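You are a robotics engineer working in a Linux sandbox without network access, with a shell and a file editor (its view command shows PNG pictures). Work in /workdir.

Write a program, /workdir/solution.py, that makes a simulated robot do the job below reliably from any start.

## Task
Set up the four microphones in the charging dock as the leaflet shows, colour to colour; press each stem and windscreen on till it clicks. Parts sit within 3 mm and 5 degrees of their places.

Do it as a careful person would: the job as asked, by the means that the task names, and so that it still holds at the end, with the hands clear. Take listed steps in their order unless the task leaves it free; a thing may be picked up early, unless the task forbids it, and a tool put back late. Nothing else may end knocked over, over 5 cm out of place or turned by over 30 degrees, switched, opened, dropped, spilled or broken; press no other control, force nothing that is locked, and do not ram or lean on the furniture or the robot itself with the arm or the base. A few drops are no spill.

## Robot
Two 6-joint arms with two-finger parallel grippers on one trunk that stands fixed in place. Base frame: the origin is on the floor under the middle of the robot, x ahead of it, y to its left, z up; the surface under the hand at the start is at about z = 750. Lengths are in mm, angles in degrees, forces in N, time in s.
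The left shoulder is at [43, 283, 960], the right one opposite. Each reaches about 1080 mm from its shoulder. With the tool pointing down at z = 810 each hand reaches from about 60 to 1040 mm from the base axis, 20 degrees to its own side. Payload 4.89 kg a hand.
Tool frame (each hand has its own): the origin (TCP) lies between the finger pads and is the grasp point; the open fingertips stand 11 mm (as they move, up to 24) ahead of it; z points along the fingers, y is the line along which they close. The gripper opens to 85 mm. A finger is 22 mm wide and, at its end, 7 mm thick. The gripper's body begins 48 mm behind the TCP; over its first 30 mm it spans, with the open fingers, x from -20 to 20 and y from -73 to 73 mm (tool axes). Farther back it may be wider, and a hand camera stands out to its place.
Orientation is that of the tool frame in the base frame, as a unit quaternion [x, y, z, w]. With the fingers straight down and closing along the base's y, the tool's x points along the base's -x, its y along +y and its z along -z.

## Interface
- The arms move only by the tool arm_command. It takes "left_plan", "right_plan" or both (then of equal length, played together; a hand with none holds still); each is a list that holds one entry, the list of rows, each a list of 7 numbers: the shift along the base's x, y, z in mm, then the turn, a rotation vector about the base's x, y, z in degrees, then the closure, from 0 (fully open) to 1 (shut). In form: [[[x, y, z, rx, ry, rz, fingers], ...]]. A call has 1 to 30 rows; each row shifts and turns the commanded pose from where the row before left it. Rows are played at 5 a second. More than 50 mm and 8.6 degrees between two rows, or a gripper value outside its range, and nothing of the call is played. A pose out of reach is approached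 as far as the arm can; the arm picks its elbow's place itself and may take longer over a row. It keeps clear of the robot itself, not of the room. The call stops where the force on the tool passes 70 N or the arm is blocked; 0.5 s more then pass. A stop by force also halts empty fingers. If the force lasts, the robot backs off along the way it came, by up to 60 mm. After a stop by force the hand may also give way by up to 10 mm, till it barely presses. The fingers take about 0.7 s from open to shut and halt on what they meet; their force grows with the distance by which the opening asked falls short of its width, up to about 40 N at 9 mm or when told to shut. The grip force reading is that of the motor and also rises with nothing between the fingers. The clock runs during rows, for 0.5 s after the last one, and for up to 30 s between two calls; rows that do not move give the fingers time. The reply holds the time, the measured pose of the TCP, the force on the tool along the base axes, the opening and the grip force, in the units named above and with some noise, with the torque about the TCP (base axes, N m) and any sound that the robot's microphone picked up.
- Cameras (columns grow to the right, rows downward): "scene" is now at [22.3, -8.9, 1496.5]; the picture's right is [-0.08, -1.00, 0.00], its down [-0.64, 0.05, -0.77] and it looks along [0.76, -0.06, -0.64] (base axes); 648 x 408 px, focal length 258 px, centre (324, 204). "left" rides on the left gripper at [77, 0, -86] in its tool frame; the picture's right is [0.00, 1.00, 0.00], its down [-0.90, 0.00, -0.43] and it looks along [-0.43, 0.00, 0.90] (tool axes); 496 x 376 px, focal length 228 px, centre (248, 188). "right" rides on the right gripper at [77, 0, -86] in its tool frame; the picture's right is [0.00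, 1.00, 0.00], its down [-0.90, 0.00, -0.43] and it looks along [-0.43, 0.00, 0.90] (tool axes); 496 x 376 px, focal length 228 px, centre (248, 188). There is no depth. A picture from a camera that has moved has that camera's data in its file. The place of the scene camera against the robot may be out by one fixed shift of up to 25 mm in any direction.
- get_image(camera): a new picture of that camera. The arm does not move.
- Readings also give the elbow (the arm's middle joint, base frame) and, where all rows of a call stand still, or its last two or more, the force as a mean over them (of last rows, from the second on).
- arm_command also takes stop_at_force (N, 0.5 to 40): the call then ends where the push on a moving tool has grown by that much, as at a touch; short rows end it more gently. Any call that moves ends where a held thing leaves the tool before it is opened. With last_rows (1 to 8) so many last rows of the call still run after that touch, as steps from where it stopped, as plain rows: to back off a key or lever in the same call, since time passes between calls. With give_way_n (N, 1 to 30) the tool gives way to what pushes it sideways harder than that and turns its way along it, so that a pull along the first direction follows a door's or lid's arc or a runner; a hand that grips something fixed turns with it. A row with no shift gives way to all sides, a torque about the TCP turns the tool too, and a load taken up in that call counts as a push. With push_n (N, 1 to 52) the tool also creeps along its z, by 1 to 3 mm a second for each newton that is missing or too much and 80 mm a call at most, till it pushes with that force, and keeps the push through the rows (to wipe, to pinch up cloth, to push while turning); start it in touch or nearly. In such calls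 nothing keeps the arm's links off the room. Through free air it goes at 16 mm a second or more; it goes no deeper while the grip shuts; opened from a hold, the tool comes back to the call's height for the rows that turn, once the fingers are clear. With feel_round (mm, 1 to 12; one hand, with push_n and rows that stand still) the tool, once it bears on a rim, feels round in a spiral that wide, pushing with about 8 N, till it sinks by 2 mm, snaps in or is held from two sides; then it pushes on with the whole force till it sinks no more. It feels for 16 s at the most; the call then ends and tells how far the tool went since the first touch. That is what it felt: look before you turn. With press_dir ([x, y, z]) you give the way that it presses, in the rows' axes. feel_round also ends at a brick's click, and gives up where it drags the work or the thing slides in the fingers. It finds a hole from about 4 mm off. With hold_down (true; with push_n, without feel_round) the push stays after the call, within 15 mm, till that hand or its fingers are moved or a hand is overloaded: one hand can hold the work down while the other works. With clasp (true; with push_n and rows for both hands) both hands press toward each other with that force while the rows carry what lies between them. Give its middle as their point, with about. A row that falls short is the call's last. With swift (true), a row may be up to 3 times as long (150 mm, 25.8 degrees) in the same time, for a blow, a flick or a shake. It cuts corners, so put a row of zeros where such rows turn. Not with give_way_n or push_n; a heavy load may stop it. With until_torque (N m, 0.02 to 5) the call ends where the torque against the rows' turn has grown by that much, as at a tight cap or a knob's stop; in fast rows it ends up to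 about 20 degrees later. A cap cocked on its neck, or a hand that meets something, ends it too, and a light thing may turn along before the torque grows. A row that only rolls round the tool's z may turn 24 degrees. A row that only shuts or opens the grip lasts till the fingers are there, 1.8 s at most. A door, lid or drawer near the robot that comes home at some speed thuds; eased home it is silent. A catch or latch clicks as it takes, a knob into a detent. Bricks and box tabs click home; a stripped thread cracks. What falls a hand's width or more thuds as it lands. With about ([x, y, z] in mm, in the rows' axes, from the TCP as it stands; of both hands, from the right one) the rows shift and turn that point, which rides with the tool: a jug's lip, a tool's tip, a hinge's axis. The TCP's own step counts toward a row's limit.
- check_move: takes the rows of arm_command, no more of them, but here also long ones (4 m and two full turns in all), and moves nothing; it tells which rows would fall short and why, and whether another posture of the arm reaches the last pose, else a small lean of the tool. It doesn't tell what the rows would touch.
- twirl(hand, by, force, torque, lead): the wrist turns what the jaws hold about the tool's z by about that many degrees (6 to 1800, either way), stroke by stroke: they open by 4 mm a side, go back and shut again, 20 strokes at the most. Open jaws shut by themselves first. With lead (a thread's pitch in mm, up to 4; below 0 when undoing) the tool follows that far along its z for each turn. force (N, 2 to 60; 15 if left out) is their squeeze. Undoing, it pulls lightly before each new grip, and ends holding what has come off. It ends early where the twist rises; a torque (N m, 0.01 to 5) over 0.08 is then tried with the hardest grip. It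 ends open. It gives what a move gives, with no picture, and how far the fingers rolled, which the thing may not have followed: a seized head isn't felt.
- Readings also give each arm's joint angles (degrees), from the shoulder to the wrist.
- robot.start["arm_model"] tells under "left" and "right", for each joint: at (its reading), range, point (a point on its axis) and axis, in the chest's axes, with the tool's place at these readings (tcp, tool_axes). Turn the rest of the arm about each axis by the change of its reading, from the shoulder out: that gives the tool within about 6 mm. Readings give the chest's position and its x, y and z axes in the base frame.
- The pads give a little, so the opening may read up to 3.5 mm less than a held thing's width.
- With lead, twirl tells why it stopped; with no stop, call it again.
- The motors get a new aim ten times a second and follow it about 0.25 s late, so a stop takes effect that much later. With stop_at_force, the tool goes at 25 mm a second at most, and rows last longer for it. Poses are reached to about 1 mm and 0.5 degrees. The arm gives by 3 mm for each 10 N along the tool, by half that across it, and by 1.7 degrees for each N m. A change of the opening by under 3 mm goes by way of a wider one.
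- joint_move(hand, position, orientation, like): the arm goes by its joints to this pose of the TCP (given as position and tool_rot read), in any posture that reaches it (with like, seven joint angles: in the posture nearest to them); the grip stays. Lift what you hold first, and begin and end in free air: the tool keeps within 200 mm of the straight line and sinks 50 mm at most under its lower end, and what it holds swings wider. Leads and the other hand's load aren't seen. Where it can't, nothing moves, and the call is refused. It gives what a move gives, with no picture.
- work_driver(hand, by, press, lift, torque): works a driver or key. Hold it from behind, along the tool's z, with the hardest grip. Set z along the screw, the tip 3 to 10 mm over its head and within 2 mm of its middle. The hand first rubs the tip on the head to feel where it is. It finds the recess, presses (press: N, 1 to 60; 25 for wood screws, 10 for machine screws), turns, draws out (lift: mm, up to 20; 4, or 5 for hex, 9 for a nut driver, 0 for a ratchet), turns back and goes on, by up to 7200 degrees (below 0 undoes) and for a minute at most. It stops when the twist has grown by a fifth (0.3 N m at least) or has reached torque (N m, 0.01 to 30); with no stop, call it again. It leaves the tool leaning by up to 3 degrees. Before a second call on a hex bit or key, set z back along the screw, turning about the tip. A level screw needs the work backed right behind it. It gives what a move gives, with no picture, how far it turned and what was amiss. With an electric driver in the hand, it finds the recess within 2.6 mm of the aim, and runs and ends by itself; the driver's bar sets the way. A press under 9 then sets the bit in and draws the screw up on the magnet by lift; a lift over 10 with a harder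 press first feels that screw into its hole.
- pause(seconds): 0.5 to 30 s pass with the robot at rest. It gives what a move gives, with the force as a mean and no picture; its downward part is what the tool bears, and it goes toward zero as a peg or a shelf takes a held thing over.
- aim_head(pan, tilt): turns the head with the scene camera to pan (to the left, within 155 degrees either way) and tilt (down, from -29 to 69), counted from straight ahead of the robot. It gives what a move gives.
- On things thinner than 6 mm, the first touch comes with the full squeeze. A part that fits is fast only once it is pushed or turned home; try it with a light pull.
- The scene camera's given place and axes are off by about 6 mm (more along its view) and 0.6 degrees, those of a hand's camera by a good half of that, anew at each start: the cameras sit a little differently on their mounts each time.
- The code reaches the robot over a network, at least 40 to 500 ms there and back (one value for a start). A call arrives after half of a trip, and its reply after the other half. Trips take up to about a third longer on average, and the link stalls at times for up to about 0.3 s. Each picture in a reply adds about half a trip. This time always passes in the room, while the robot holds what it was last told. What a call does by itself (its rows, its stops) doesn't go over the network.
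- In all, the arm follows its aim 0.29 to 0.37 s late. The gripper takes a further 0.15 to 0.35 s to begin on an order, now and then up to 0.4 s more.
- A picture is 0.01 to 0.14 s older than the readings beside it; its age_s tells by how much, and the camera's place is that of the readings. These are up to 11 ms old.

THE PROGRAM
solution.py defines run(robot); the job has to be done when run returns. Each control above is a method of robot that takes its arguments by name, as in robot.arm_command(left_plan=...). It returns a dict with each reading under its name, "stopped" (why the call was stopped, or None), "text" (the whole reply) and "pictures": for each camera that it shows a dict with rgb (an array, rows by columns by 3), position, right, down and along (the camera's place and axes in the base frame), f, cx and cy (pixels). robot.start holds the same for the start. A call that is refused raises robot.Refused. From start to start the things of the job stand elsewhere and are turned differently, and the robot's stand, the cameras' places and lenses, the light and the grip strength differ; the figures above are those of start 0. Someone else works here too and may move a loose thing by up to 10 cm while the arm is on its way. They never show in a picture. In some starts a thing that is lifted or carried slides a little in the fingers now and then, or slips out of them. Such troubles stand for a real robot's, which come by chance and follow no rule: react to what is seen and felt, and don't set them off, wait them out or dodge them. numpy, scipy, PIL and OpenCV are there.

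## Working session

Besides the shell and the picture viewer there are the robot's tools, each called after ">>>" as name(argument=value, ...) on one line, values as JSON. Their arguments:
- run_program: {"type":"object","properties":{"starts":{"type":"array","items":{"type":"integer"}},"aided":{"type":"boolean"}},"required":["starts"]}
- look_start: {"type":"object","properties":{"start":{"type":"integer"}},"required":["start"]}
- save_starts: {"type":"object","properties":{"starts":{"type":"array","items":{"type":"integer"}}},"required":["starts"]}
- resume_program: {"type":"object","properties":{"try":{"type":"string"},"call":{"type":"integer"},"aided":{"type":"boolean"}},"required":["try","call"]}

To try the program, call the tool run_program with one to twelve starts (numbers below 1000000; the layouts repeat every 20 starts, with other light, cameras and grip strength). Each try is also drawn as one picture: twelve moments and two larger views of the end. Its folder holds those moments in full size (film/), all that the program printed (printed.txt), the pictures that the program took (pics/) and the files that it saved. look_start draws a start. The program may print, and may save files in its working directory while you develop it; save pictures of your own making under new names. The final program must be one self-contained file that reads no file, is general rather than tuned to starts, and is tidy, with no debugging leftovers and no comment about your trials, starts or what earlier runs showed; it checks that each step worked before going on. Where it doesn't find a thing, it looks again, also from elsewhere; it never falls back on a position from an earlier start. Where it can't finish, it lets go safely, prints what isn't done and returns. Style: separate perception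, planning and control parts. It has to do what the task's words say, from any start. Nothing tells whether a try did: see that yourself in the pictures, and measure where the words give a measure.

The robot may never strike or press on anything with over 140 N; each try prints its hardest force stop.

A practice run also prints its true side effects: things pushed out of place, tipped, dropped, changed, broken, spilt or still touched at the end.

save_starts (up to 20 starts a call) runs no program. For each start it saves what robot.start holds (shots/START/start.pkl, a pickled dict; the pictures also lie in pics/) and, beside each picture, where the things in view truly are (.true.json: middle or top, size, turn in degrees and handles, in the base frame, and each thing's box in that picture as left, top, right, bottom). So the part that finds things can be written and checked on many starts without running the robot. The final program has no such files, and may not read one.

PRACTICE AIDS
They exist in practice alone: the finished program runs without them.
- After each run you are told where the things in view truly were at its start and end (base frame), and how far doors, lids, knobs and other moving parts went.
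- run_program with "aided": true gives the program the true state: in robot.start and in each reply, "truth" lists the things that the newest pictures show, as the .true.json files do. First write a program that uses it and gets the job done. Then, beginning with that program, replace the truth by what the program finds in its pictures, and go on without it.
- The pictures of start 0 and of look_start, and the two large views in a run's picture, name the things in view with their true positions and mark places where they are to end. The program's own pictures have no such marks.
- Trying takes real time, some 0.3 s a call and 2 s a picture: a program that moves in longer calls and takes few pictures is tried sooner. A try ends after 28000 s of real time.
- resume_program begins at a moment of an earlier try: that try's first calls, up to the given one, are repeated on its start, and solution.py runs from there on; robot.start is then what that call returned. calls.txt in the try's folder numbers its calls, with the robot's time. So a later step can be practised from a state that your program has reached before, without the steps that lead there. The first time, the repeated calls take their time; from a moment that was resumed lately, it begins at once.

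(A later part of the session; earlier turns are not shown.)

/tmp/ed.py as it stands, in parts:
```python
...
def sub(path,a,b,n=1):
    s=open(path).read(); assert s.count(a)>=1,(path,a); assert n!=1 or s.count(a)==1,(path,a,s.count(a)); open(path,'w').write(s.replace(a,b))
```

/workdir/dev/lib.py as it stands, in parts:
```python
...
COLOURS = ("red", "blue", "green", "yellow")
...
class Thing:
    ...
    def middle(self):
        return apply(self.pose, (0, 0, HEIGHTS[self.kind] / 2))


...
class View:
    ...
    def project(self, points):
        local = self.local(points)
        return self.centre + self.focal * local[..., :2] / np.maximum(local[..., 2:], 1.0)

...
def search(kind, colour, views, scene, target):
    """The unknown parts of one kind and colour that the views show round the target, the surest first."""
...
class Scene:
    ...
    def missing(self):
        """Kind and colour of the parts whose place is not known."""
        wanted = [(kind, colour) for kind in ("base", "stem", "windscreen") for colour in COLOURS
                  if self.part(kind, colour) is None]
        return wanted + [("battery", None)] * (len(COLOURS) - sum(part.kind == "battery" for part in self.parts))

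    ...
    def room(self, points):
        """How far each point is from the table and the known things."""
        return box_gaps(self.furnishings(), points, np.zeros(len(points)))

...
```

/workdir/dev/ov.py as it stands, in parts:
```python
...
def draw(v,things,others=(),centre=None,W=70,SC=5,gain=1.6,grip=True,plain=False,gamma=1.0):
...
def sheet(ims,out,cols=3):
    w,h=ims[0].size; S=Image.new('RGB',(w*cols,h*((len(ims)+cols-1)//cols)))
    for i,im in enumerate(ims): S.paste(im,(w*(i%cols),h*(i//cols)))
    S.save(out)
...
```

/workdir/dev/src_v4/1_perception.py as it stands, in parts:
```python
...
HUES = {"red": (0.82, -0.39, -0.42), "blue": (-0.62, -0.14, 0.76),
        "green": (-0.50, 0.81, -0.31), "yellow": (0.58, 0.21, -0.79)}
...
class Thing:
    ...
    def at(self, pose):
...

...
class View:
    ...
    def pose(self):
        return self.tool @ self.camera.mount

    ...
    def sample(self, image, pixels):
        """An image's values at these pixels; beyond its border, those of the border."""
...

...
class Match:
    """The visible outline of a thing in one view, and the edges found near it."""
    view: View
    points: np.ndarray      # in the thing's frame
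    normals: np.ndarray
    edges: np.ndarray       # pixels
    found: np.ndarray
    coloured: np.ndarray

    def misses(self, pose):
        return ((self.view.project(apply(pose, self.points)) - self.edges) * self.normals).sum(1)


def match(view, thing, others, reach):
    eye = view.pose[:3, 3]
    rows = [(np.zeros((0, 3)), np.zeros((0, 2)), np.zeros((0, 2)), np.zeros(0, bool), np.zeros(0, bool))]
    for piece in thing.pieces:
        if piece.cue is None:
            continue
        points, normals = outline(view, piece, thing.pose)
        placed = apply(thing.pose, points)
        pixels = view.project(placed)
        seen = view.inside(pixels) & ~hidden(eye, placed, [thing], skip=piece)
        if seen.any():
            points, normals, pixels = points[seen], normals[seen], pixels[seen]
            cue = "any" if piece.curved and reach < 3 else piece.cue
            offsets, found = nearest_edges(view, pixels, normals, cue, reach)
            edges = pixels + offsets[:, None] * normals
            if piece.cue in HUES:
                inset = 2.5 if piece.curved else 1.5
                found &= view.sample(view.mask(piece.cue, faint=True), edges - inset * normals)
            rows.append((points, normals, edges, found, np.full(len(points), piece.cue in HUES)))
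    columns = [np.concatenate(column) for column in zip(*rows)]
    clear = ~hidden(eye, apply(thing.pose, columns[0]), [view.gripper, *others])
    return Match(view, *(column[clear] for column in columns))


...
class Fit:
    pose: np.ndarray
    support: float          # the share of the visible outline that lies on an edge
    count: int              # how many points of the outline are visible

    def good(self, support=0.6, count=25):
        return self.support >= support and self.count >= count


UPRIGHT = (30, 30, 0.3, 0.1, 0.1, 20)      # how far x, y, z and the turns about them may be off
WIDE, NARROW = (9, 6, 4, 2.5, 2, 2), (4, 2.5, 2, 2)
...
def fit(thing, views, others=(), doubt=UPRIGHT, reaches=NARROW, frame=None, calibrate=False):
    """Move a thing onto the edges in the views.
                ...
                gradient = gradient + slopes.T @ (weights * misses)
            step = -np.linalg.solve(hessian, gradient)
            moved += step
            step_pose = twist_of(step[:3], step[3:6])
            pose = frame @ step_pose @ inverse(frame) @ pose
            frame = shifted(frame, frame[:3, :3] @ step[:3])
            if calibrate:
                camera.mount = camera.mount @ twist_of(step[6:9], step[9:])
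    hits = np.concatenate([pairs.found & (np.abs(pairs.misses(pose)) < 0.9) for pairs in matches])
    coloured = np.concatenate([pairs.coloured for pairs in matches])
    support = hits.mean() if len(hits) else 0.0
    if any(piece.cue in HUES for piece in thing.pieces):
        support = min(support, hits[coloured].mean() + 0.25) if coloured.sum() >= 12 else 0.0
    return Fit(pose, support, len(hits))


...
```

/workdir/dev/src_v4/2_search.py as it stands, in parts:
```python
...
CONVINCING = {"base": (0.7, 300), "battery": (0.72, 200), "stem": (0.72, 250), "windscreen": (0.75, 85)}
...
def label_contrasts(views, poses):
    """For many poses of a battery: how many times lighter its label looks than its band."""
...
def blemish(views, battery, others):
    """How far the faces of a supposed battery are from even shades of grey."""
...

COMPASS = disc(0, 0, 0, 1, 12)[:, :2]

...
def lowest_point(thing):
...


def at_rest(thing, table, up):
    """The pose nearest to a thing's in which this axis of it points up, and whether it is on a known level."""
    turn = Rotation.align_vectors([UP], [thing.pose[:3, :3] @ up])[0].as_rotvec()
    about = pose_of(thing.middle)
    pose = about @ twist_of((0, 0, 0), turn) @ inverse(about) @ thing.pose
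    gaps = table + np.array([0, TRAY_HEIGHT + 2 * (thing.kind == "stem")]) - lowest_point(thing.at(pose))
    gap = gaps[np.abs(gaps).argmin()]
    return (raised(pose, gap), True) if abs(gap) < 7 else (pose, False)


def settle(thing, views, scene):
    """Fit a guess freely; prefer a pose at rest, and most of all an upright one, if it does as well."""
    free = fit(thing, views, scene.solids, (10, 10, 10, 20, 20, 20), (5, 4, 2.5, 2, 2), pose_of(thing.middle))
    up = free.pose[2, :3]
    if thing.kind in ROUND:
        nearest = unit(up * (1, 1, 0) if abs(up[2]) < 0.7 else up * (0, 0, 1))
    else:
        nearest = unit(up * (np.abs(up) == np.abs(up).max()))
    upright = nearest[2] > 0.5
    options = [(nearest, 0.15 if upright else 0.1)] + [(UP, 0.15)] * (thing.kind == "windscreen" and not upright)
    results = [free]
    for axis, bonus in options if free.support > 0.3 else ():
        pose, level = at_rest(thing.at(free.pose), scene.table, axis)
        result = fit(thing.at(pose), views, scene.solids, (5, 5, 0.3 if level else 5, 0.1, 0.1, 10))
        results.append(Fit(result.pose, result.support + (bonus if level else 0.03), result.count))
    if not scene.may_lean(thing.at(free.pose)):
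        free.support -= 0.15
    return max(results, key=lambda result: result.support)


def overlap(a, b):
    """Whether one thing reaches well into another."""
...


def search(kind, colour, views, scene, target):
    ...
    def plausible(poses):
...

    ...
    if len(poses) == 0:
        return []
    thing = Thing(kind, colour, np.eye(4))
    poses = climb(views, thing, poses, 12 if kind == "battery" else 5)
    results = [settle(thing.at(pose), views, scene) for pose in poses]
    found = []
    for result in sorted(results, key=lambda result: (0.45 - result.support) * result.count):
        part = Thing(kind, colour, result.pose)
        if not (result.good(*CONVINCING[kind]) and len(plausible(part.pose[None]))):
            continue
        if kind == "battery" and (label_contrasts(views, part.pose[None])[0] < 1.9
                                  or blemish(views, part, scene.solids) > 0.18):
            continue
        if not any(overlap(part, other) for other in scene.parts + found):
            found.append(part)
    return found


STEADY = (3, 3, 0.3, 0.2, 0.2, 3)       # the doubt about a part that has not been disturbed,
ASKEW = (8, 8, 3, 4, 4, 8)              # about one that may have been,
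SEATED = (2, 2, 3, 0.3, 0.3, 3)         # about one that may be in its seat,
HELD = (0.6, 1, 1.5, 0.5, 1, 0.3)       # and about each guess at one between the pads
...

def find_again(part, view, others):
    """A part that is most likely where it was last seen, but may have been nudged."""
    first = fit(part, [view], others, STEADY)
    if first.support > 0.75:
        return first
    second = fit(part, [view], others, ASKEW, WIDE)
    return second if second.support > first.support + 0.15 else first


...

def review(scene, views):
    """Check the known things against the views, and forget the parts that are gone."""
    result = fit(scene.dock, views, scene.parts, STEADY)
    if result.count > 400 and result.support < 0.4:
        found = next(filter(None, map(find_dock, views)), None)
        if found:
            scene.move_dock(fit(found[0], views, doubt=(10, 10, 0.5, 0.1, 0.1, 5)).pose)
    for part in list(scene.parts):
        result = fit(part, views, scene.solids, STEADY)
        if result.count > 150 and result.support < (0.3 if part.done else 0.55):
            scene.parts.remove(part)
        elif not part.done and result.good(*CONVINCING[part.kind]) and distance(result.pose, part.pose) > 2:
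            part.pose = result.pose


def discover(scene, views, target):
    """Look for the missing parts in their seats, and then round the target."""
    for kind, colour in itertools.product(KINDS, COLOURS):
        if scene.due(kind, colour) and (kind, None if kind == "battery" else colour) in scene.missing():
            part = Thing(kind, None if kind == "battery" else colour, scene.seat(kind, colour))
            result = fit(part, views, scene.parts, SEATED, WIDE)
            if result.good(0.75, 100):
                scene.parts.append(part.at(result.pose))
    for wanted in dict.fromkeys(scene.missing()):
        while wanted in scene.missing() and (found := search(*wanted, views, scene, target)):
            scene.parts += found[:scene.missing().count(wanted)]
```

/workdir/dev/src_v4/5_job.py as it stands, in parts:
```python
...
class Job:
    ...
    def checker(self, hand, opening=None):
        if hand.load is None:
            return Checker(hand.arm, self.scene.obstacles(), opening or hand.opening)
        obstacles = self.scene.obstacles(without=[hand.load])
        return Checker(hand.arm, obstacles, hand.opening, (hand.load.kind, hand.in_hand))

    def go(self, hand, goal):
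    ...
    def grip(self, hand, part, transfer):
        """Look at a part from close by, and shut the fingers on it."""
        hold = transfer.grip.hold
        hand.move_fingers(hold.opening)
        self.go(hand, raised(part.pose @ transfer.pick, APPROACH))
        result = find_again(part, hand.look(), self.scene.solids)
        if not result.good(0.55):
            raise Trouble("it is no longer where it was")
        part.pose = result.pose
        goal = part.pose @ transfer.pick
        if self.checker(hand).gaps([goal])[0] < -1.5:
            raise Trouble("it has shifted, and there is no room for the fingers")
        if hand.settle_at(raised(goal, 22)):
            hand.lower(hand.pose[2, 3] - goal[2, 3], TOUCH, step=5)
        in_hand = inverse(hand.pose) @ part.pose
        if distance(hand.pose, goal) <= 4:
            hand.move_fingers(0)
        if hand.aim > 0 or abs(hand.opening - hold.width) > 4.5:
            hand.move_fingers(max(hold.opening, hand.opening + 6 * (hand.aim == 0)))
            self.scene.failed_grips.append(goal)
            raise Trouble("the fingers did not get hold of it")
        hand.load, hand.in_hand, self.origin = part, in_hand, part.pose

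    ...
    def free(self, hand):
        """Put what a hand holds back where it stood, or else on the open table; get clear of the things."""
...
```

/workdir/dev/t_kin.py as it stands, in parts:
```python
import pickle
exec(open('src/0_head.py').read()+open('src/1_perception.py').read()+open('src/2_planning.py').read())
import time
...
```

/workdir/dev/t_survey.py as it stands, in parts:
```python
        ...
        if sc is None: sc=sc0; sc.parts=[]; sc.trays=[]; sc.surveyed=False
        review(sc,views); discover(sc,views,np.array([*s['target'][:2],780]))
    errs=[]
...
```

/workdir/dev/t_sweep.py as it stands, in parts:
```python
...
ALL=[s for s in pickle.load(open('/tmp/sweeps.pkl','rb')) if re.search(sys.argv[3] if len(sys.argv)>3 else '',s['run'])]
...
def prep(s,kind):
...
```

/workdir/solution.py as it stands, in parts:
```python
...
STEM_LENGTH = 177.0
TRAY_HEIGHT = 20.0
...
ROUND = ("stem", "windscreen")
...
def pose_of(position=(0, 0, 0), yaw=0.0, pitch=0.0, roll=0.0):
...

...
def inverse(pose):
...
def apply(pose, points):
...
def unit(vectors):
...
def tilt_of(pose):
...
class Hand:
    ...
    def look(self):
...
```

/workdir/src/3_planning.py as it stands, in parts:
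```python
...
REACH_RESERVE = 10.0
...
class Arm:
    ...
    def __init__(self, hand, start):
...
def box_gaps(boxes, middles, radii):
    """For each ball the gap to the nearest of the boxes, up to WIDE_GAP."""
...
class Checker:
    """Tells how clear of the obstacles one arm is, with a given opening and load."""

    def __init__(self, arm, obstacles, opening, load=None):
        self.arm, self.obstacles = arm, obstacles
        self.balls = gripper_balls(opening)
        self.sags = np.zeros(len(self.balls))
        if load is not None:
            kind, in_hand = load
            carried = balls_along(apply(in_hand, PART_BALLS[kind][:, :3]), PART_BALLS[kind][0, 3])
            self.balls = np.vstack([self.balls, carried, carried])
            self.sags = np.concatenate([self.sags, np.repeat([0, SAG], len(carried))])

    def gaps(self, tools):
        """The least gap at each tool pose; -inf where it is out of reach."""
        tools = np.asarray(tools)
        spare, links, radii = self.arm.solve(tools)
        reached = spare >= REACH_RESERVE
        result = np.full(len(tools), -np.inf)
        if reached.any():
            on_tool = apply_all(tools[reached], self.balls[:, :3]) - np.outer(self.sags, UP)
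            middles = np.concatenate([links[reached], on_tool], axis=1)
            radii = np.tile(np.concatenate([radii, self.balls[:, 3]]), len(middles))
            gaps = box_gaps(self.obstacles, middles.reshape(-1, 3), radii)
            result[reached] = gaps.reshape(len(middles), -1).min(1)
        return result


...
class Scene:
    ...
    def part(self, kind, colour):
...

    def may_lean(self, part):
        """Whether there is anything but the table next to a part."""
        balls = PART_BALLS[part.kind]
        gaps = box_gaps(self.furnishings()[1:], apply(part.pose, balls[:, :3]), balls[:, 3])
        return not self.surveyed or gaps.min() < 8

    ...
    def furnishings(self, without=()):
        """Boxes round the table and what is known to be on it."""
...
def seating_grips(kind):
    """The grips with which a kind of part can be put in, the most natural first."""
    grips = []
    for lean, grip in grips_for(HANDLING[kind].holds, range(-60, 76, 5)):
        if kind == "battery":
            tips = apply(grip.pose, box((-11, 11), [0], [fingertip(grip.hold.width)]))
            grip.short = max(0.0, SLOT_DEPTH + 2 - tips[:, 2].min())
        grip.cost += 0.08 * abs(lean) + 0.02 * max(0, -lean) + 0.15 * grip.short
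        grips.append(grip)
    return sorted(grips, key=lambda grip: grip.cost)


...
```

View /tmp/a.png

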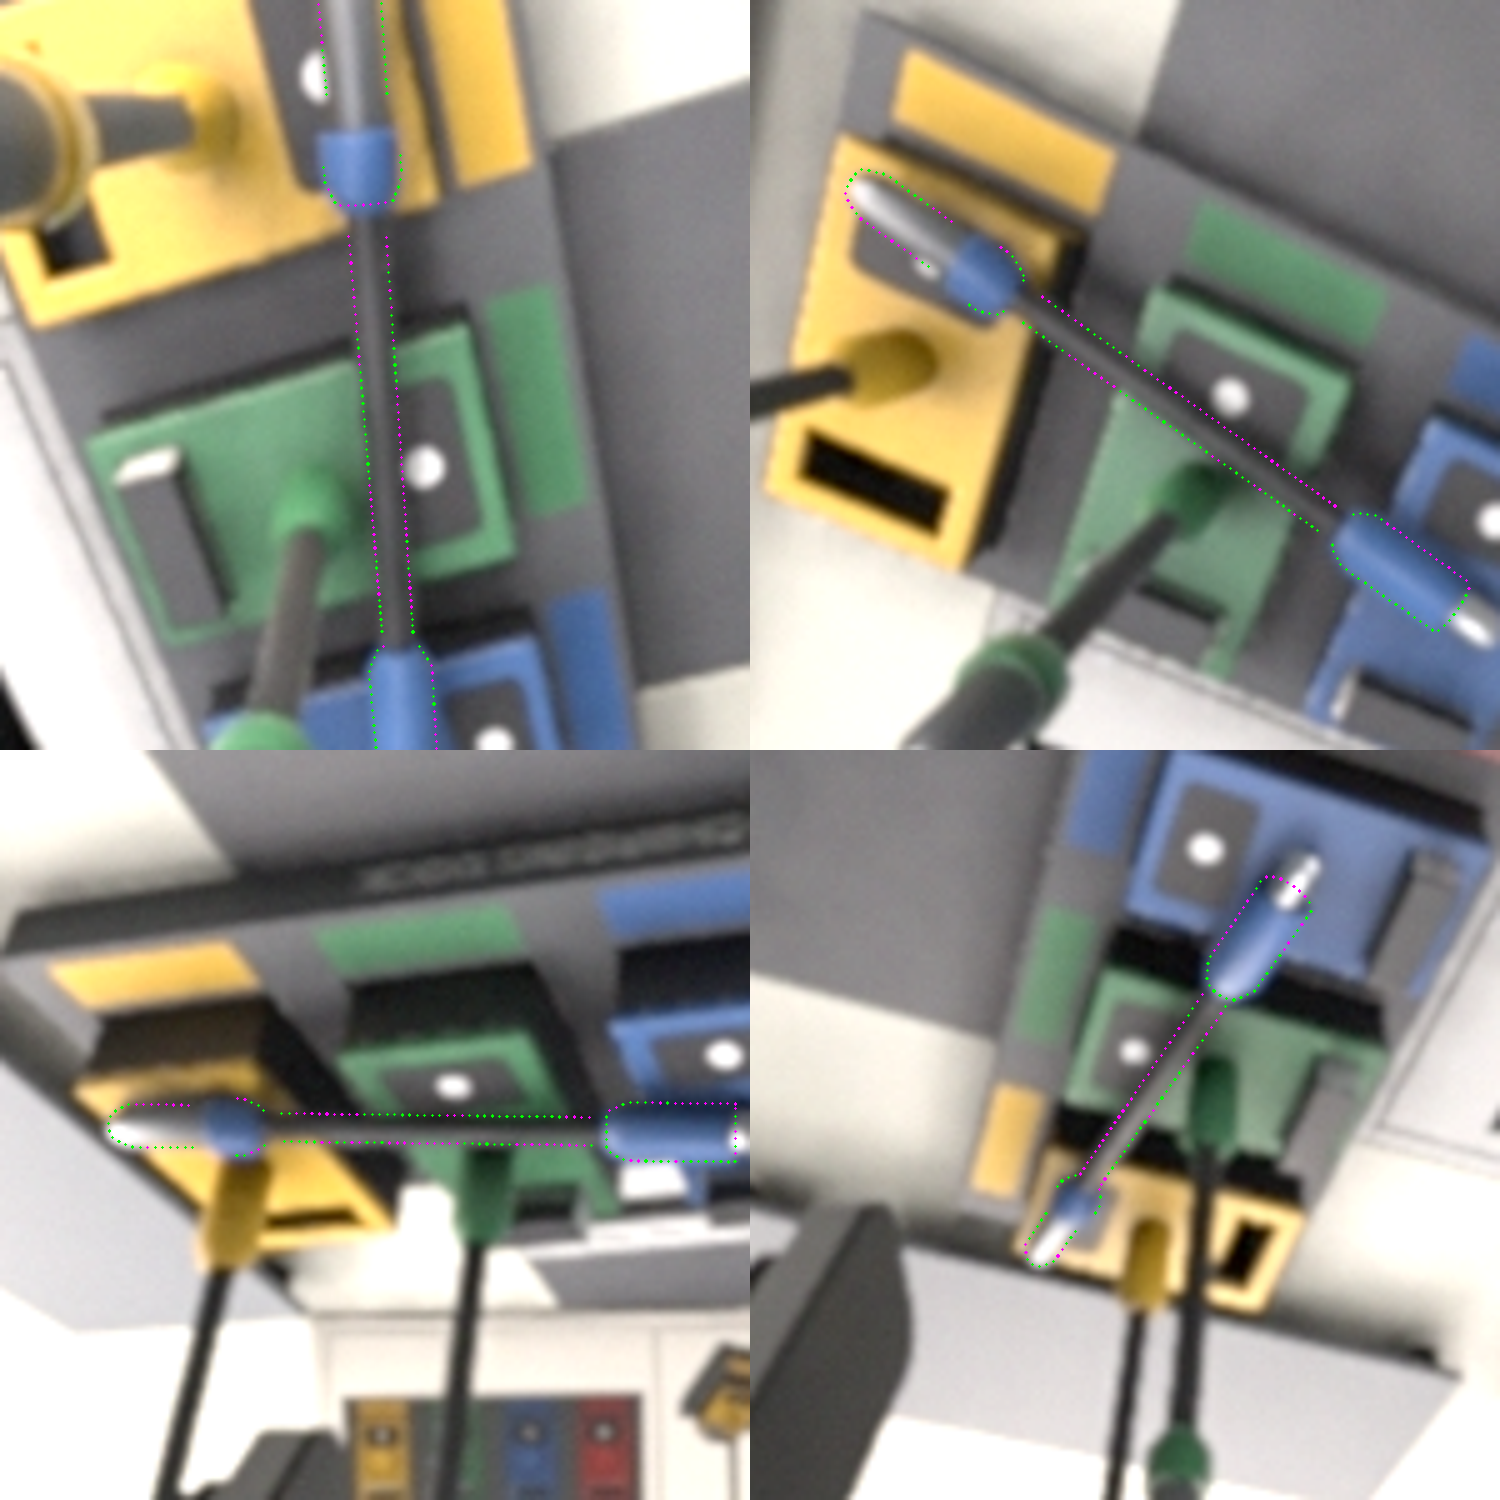

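```bash
cd /workdir && export OMP_NUM_THREADS=1 OPENBLAS_NUM_THREADS=1 && grep -c . /tmp/plan_new2.txt; grep -n "RELAY\|NONE\|NOAPP" /tmp/plan_new2.txt; python3 - <<'E'
import sys; sys.path.insert(0,'dev')
from ed import sub
P='src/1_perception.py'
sub(P,"""    found: np.ndarray
    coloured: np.ndarray

""","""    found: np.ndarray
    coloured: np.ndarray    # which points belong to a coloured piece,
    tints: np.ndarray       # and which have that colour just inside them

""")
sub(P,"""    rows = [(np.zeros((0, 3)), np.zeros((0, 2)), np.zeros((0, 2)), np.zeros(0, bool), np.zeros(0, bool))]
""","""    rows = [(np.zeros((0, 3)), *np.zeros((2, 0, 2)), *np.zeros((3, 0), bool))]
""")
sub(P,"""            if piece.cue in HUES:
                inset = 2.5 if piece.curved else 1.5
                found &= view.sample(view.mask(piece.cue, faint=True), edges - inset * normals)
            rows.append((points, normals, edges, found, np.full(len(points), piece.cue in HUES)))
""","""            coloured = tints = np.full(len(points), piece.cue in HUES)
            if piece.cue in HUES:
                mask, inset = view.mask(piece.cue, faint=True), (2.5 if piece.curved else 1.5) * normals
                found &= view.sample(mask, edges - inset)
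                tints = view.sample(mask, pixels - inset)
            rows.append((points, normals, edges, found, coloured, tints))
""")
sub(P,"""    count: int              # how many points of the outline are visible

    def good(self, support=0.6, count=25):
        return self.support >= support and self.count >= count
""","""    count: int              # how many points of the outline are visible
    credit: float = 0.0     # what else speaks for it, and may make up for edges that do not show

    def good(self, support=0.6, count=25):
        return self.support + self.credit >= support and self.count >= count
""")
sub(P,"""    hits = np.concatenate([pairs.found & (np.abs(pairs.misses(pose)) < 0.9) for pairs in matches])
    coloured = np.concatenate([pairs.coloured for pairs in matches])
    support = hits.mean() if len(hits) else 0.0
    if any(piece.cue in HUES for piece in thing.pieces):
        support = min(support, hits[coloured].mean() + 0.25) if coloured.sum() >= 12 else 0.0
    return Fit(pose, support, len(hits))
""","""    return judge(thing.at(pose), matches)


def judge(thing, matches):
    \"\"\"How well the matches bear a thing out; a stem gains by showing its colour at both ends.\"\"\"
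    hits, coloured, tints, heights = np.hstack(
        [(pairs.found & (np.abs(pairs.misses(thing.pose)) < 0.9), pairs.coloured, pairs.tints,
          pairs.points[:, 2] > STEM_LENGTH / 2) for pairs in matches])
    support = hits.mean() if len(hits) else 0.0
    if any(piece.cue in HUES for piece in thing.pieces):
        support = min(support, hits[coloured].mean() + 0.25) if coloured.sum() >= 12 else 0.0
    ends = tints[coloured & heights], tints[coloured & ~heights]
    return Fit(thing.pose, support, len(hits), 0.2 * all(len(end) >= 10 and end.mean() > 0.7 for end in ends))
""")
sub(P,"heights = np.hstack(","upper = np.hstack(")
sub(P,"tints[coloured & heights], tints[coloured & ~heights]","tints[coloured & upper], tints[coloured & ~upper]")
P='src/2_search.py'
sub(P,"""def at_rest(thing, table, up):""","""def nearest_up(thing):
    \"\"\"The axis of a thing that would point up if it settled.\"\"\"
    up = thing.pose[2, :3]
    if thing.kind in ROUND:
        return unit(up * (1, 1, 0) if abs(up[2]) < 0.7 else up * (0, 0, 1))
    return unit(up * (np.abs(up) == np.abs(up).max()))


def at_rest(thing, scene, up):""")
sub(P,"""    gaps = table + np.array([0, TRAY_HEIGHT + 2 * (thing.kind == "stem")]) - lowest_point(thing.at(pose))
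""","""    gaps = scene.levels(thing) - lowest_point(thing.at(pose))
""")
sub(P,"""    up = free.pose[2, :3]
    if thing.kind in ROUND:
        nearest = unit(up * (1, 1, 0) if abs(up[2]) < 0.7 else up * (0, 0, 1))
    else:
        nearest = unit(up * (np.abs(up) == np.abs(up).max()))
    upright""","""    nearest = nearest_up(thing.at(free.pose))
    upright""")
sub(P,"""        pose, level = at_rest(thing.at(free.pose), scene.table, axis)
        result = fit(thing.at(pose), views, scene.solids, (5, 5, 0.3 if level else 5, 0.1, 0.1, 10))
        results.append(Fit(result.pose, result.support + (bonus if level else 0.03), result.count))
""","""        pose, level = at_rest(thing.at(free.pose), scene, axis)
        doubt = (5, 5, 0.3 if level else 5, 0.1, 0.1, 10)
        results.append(fit(thing.at(pose), views, scene.solids, doubt, frame=pose_of(thing.at(pose).middle)))
        results[-1].support += bonus if level else 0.03
""")
sub(P,"""        if not (result.good(*CONVINCING[kind]) and len(plausible(part.pose[None]))):
            continue
        if kind == "battery" and (label_contrasts(views, part.pose[None])[0] < 1.9
                                  or blemish(views, part, scene.solids) > 0.18):
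            continue
        if not any(overlap(part, other) for other in scene.parts + found):
            found.append(part)
""","""        if kind == "battery":
            result.credit = battery_credit(views, part, scene.solids)
        if (result.good(*CONVINCING[kind]) and len(plausible(part.pose[None]))
                and not any(overlap(part, other) for other in scene.parts + found)):
            found.append(part)
""")
sub(P,"""COMPASS = disc""","""def battery_credit(views, battery, others):
    \"\"\"What the shades of its faces say for a supposed battery, or against it.\"\"\"
    contrast, flaws = label_contrasts(views, battery.pose[None])[0], blemish(views, battery, others)
    if contrast < 1.9 or flaws > 0.18:
        return -np.inf
    return 0.1 if contrast > 2.5 and flaws < 0.09 else 0.0


COMPASS = disc""")
sub(P,"""    second = fit(part, [view], others, ASKEW, WIDE)
    return second if second.support > first.support + 0.15 else first
""","""    second = fit(part, [view], others, ASKEW, WIDE)
    return second if second.support > first.support + 0.15 else first
""")
sub(P,'''def find_again(part, view, others):
    """A part that is most likely where it was last seen, but may have been nudged."""
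    first = fit(part, [view], others, STEADY)
    if first.support > 0.75:
        return first
    second = fit(part, [view], others, ASKEW, WIDE)
''','''def find_again(part, view, scene):
    """A part that is most likely where it was last seen, but may have been nudged."""
    first = fit(part, [view], scene.solids, STEADY)
    if first.support > 0.75:
        return first
    second = fit(part, [view], scene.solids, ASKEW if scene.may_lean(part) else SHIFTED, WIDE)
''')
sub(P,"""ASKEW = (8, 8, 3, 4, 4, 8)              # about one that may have been,
""","""SHIFTED = (8, 8, 0.5, 0.2, 0.2, 8)      # about one that may have been, on the open table
ASKEW = (8, 8, 3, 4, 4, 8)              # or among other things,
""")
sub(P,'''def review(scene, views):
    """Check the known things against the views, and forget the parts that are gone."""''','''def review(scene, views, target):
    """Check the known things against views of the target, and forget the parts that are gone."""''')
sub(P,"""        if result.count > 150 and result.support < (0.3 if part.done else 0.55):
""","""        in_full_view = result.count > (150 if not part.done or np.linalg.norm(part.middle - target) < 200 else 400)
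        if in_full_view and not result.good(0.3 if part.done else 0.55):
""")
sub(P,"""            if result.good(0.75, 100):
""","""            if result.good(0.75, 100) and result.pose[2, 3] > part.pose[2, 3] - 3:
""")
P='src/3_planning.py'
sub(P,'''    def may_lean(self, part):''','''    def levels(self, part):
        """The heights of the level surfaces on which a part may rest where it is."""
        tops = [pose[2, 3] + half[2] for pose, half, rounding in self.furnishings(without=[part])
                if rounding == 0 and tilt_of(pose) < 3
                and (np.abs(apply(inverse(pose), part.middle)[:2]) < half[:2] + 15).all()]
        return np.array(tops + [self.table, self.table + TRAY_HEIGHT + 2 * (part.kind == "stem")])

    def may_lean(self, part):''')
sub(P,"gaps = box_gaps(self.furnishings()[1:], apply","gaps = box_gaps(self.furnishings(without=[part])[1:], apply")
sub(P,'''    def __init__(self, arm, obstacles, opening, load=None):
        self.arm, self.obstacles = arm, obstacles
''','''    def __init__(self, arm, obstacles, opening, load=None, reserve=REACH_RESERVE):
        self.arm, self.obstacles, self.reserve = arm, obstacles, reserve
''')
sub(P,"reached = spare >= REACH_RESERVE","reached = spare >= self.reserve")
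P='src/5_job.py'
sub(P,'''        if hand.load is None:
            return Checker(hand.arm, self.scene.obstacles(), opening or hand.opening)
        obstacles = self.scene.obstacles(without=[hand.load])
        return Checker(hand.arm, obstacles, hand.opening, (hand.load.kind, hand.in_hand))
''','''        """For the hand as it is; it may use up some of the reach that the plans keep in reserve."""
        obstacles = self.scene.obstacles(without=[hand.load])
        load = hand.load and (hand.load.kind, hand.in_hand)
        return Checker(hand.arm, obstacles, opening or hand.opening, load, REACH_RESERVE / 2)
''')
sub(P,"review(scene, views)","review(scene, views, target)")
sub(P,"find_again(part, hand.look(), self.scene.solids)","find_again(part, hand.look(), self.scene)")
sub('dev/t_survey.py',"review(sc,views);","review(sc,views,np.array([*s['target'][:2],780]));")
E
./build.sh final; cp dev/sol_012.py solution.py
python3 dev/why.py runs/013_start14 stem blue 787 -174 804 493 495 497 499;  python3 dev/why.py runs/013_start14 stem blue 787 -174 804 501 503 505 507;  python3 dev/why.py runs/013_start16 battery - 809 191 785 353 355 357 359;  python3 dev/why.py runs/013_start16 battery - 809 191 785 276 278 280 282; python3 dev/why.py runs/013_start16 battery - 809 191 785 316 318 320 322
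```

```text
0
spots [[779.0, -230.0, 806.0], [1016.0, -235.0, 816.0], [796.0, -132.0, 802.0], [861.0, -185.0, 969.0], [1047.0, -89.0, 806.0], [1027.0, -236.0, 815.0], [1044.0, -79.0, 786.0], [1076.0, -93.0, 852.0], [1032.0, -240.0, 790.0]]
room [7.51408691]
   [ 789. -176.  804.] 88 -> [ 787.8 -174.1  803.9] 90.0 s 0.63 690 room [7.4] 
   [ 788. -174.  809.] 92 -> [ 787.8 -174.1  803.8] 90.0 s 0.63 689 room [7.4] 
   [ 787. -185.  804.] 89 -> [ 787.1 -183.3  806.2] 89.8 s 0.47 704 room [9.7] 
   [ 787. -174.  812.] 97 -> [ 789.6 -175.1  803.9] 90.0 s 0.54 688 room [7.] 
[(array([ 788., -174.,  804.]), 90)]
spots [[778.0, -230.0, 807.0], [796.0, -132.0, 800.0], [1041.0, -79.0, 788.0], [1048.0, -89.0, 806.0], [1076.0, -93.0, 852.0], [1075.0, -79.0, 776.0], [1051.0, -235.0, 808.0]]
room [7.51408691]
   [ 788. -175.  808.] 90 -> [ 787.4 -174.1  804.1] 90.0 s 0.64 683 room [7.6] 
   [ 787. -187.  806.] 91 -> [ 786.7 -183.3  806.4] 89.3 s 0.48 689 room [9.9] 
   [ 787. -176.  813.] 97 -> [ 789.2 -175.1  804.1] 90.0 s 0.56 684 room [7.4] 
   [ 787. -185.  806.] 97 -> [ 786.6 -183.6  804.2] 90.0 s 0.47 686 room [7.7] 
   [ 786. -177.  817.] 101 -> [ 787.4 -175.9  812.6] 90.0 s 0.45 699 room [9.3] 
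[(array([ 787., -174.,  804.]), 90)]
room [5.47089244]
   [852. 190. 786.] 122 -> [851.6 189.  783.2] 120.3 s 0.62 284 room [3.7] (array([2.2]), np.float64(0.17))
   [783. -65. 797.] 29 -> [783.2 -67.5 795.5] 28.3 s 0.61 358 room [-0.2] (array([3.3]), np.float64(0.21))
   [809. 192. 789.] 89 -> [809.8 191.9 786.6] 90.0 s 0.65 514 room [7.1] (array([3.]), np.float64(0.08))
   [814. -43. 803.] 59 -> [811.9 -43.9 802.6] 90.0 s 0.64 257 room [7.1] (array([1.8]), np.float64(0.25))
   [819. 193. 790.] 118 -> [819.7 192.  786.6] 90.0 s 0.55 405 room [7.1] (array([1.5]), np.float64(0.11))
[(array([810., 192., 787.]), 90)]
room [5.47089244]
   [637. 161. 761.] 104 -> [637.5 160.9 757.3] 90.0 s 0.76 403 room [7.6] (array([3.3]), np.float64(0.07))
   [637. 160. 762.] 66 -> [637.6 160.9 757.3] 90.0 s 0.77 402 room [7.7] (array([3.3]), np.float64(0.07))
   [640. 161. 770.] 115 -> [637.5 160.9 757.3] 90.0 s 0.76 403 room [7.6] (array([3.3]), np.float64(0.07))
   [851. -50. 794.] 99 -> [850.8 -47.7 793.7] 95.1 s 0.69 247 room [-0.3] (array([3.3]), np.float64(0.21))
   [851. 190. 785.] 120 -> [851.9 189.2 782.7] 120.1 s 0.61 266 room [3.2] (array([2.3]), np.float64(0.19))
   [798. 190. 786.] 110 -> [798.2 190.5 782.8] 113.5 s 0.63 409 room [3.2] (array([3.3]), np.float64(0.31))
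[(array([638., 161., 757.]), 90)]
room [5.47089244]
   [775.  25. 803.] 77 -> [778.6  -1.6 786.1] 55.3 s 0.66 140 room [1.8] (array([3.3]), np.float64(0.31))
   [779. -12. 811.] 153 -> [778.5 -10.2 815.6] 180.0 s 0.71 164 room [22.6] (array([3.3]), np.float64(0.21))
   [777. -10. 814.] 157 -> [778.6  -9.8 816.3] 180.0 s 0.76 163 room [23.1] (array([3.3]), np.float64(0.19))
   [755. 138. 780.] 26 -> [762.3 130.5 773.3] 38.3 s 0.62 182 room [1.8] (array([2.5]), np.float64(0.17))
   [778. -21. 816.] 92 -> [781.9 -44.9 803.1] 90.0 s 0.83 118 room [7.] (array([3.1]), np.float64(0.15))
   [825. -13. 814.] 147 -> [824.6  -9.5 816.3] 180.0 s 0.74 143 room [21.9] (array([3.3]), np.float64(0.33))
   [778.  50. 816.] 85 -> [780.9  30.4 805.9] 82.1 s 0.76 167 room [10.5] (array([2.7]), np.float64(0.16))
[]
```

```bash
cd /workdir && export OMP_NUM_THREADS=1 OPENBLAS_NUM_THREADS=1 && sleep 60; grep -c . /tmp/plan_new2.txt; grep -n "RELAY\|NONE\|NOAPP" /tmp/plan_new2.txt; (for p in 0 1; do (for k in battery stem windscreen base; do PART=$p python3 dev/t_sweep.py $k 4; done > /tmp/sw$p.txt 2>&1 &) ; done); sleep 500; cat /tmp/sw0.txt /tmp/sw1.txt | grep -v '^[0-9]* [0-9_a-z]* [0-9]* \[[^]]*\]\( ok t[0-9]* e[0-9.]*\)*$' | cut -c1-220
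```

```text
36
22 011_start13 263 [805. -85.] MISS [876. 136. 790.] t0
70 011_start14 597 [813.   2.] MISS [593.  38. 757.] t90
102 011_start15 509 [823.  72.] MISS [671. -64. 770.] t180
120 011_start16 527 [806. -84.] MISS [820. 109. 806.] t0
252 013_start15 162 [ 807. -158.] MISS [748. -79. 792.] t0
278 013_start16 325 [837.  28.] MISS [809. 191. 785.] t90
{'hit': 26, 'miss': 6, 'false': 0} 124 s
40 011_start13 489 [803. -49.] MISS [ 821. -130.  812.] t84
60 011_start14 397 [805. -26.] MISS [875. -93. 781.] t112 MISS [ 690. -252.  769.] t82
96 011_start15 328 [ 666. -131.] MISS [ 666. -130.  758.] t90 FALSE#0 [ 665. -125.  758.] t90 s0.84 n512
126 011_start16 699 [806. -84.] MISS [792.  33. 822.] t39
226 013_start14 534 [ 808. -375.] MISS [ 787. -174.  804.] t90
{'hit': 22, 'miss': 6, 'false': 1} 49 s
134 011_start16 854 [806. -84.] MISS [834. 153. 788.] t77
136 011_start16 872 [846. -84.] MISS [834. 153. 788.] t77
234 013_start14 626 [ 807. -135.] MISS [682.  68. 806.] t0
{'hit': 15, 'miss': 3, 'false': 0} 13 s
88 011_start15 109 [806. -86.] MISS [ 674. -199.  767.] t0
{'hit': 13, 'miss': 1, 'false': 0} 27 s
21 011_start13 256 [866. 105.] MISS [876. 136. 790.] t0
93 011_start15 259 [846. -85.] MISS [674. -66. 770.] t180
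119 011_start16 520 [827.  44.] MISS [820. 109. 806.] t0
123 011_start16 608 [838. -23.] MISS [821. 109. 806.] t0
133 011_start16 845 [835. 114.] MISS [821. 103. 806.] t0
137 011_start16 881 [975. 287.] MISS [821. 103. 806.] t0
173 013_start13 333 [805. -85.] MISS [781. 150. 788.] t90
273 013_start16 235 [829. 180.] MISS [638. 161. 757.] t90 ok t90 e1.8
275 013_start16 273 [806. 156.] ok t90 e0.5 MISS [809. 191. 785.] t90
325 013_start16 929 [746.  72.] MISS [809. 191. 785.] t90
{'hit': 27, 'miss': 10, 'false': 0} 81 s
225 013_start14 525 [ 587. -137.] MISS [ 787. -174.  804.] t90
329 013_start16 1007 [846. -84.] MISS [605.  -1. 758.] t90
{'hit': 23, 'miss': 2, 'false': 0} 46 s
139 011_start16 896 [775. 386.] MISS [834. 153. 788.] t77
147 011_start16 1001 [787. 142.] MISS [834. 153. 788.] t77
{'hit': 18, 'miss': 2, 'false': 0} 16 s
49 011_start14 136 [808. -52.] MISS [ 819. -151.  813.] t0
165 013_start13 123 [805. -85.] MISS [624. -33. 767.] t0
{'hit': 13, 'miss': 2, 'false': 0} 29 s
```

```bash
cd /workdir && export OMP_NUM_THREADS=1 OPENBLAS_NUM_THREADS=1 && cat > dev/why2.py <<'E'
"""why2.py kind index : trace the benchmark case"""
import sys; sys.path.insert(0,'dev')
kind,idx=sys.argv[1],int(sys.argv[2]); sys.argv=['',kind]
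from t_sweep import *
s=ALL[idx]; sc,views,true,O=prep(s,kind); old=lib.settle; best=[]; print(s['run'],s['views'],O, 'trays',len(sc.trays))
c=O[int(os.environ.get('K',0))][0]; print('room',sc.room(c[None]),'missing',sc.missing())
def st(thing,views,scene):
    r=old(thing,views,scene); t=thing.at(r.pose); d=np.linalg.norm(t.middle-c)
    if d<25: print('  ',thing.middle.round(),round(tilt_of(thing.pose)),'->',t.middle.round(1),round(tilt_of(r.pose),1),'s',round(r.support,2),r.credit,r.count,'room',sc.room(t.middle[None]).round(1),(label_contrasts(views,t.pose[None]).round(1),round(blemish(views,t,sc.solids),2)) if kind=='battery' else '')
    best.append((d,t)); return r
lib.settle=st
for colour in [None] if kind=='battery' else [k for k in COLOURS if sc.part(kind,k) is None]:
    print(colour,[(p.middle.round(),round(tilt_of(p.pose))) for p in lib.search(kind,colour,views,sc,s['target'])])
T=[min(best,key=lambda x:x[0])[1]] if best and min(b[0] for b in best)<25 else []
W=int(os.environ.get('W',90 if kind in('stem','base') else 45)); sheet([draw(v,T,sc.solids,centre=v.project(c),W=W,SC=180//W,grip=False) for v in views],os.environ.get('OUT','/tmp/a.png'),4)
E
i=0; for a in "battery 119" "battery 21" "battery 93" "battery 252" "base 88" "base 49"; do OUT=/tmp/w$i.png python3 dev/why2.py $a; i=$((i+1)); done; python3 -c "
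from PIL import Image
I=[Image.open(f'/tmp/w{i}.png') for i in range(6)]; S=Image.new('RGB',(1440,360*3))
for k in (0,1):
  for i,m in enumerate(I[3*k:3*k+3]): S.paste(m,(0,360*i))
  S.save(f'/tmp/a{k}.png')"
```

```text
runs/011_start16 [523, 525, 527] [(array([820., 109., 806.]), 0)] trays 2
room [18.62089451] missing [('battery', None)]
None []
runs/011_start13 [259, 261, 263] [(array([876., 136., 790.]), 0)] trays 2
room [12.70533927] missing [('battery', None), ('battery', None)]
None []
runs/011_start15 [262, 264, 266, 268] [(array([674., -66., 770.]), 180)] trays 2
room [19.40103934] missing [('battery', None)]
   [675. -67. 770.] 177 -> [673.8 -67.  770.1] 180.0 s 0.83 0.0 353 room [19.5] (array([1.4]), np.float64(0.09))
   [680. -70. 782.] 178 -> [673.8 -67.  770.1] 180.0 s 0.83 0.0 353 room [19.5] (array([1.4]), np.float64(0.09))
None []
runs/013_start15 [165, 167, 169, 171] [(array([748., -79., 792.]), 0)] trays 2
room [15.55165653] missing [('battery', None)]
   [749. -74. 778.] 177 -> [747.8 -79.1 781.5] 180.0 s 0.67 0.0 328 room [9.8] (array([2.7]), np.float64(0.16))
None []
runs/011_start15 [111, 113, 115, 117] [(array([ 674., -199.,  767.]), 0)] trays 2
room [16.95504982] missing [('base', 'blue')]
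blue []
runs/011_start14 [139, 141, 143, 145] [(array([ 819., -151.,  813.]), 0)] trays 2
room [17.39553486] missing [('base', 'red')]
red []
```

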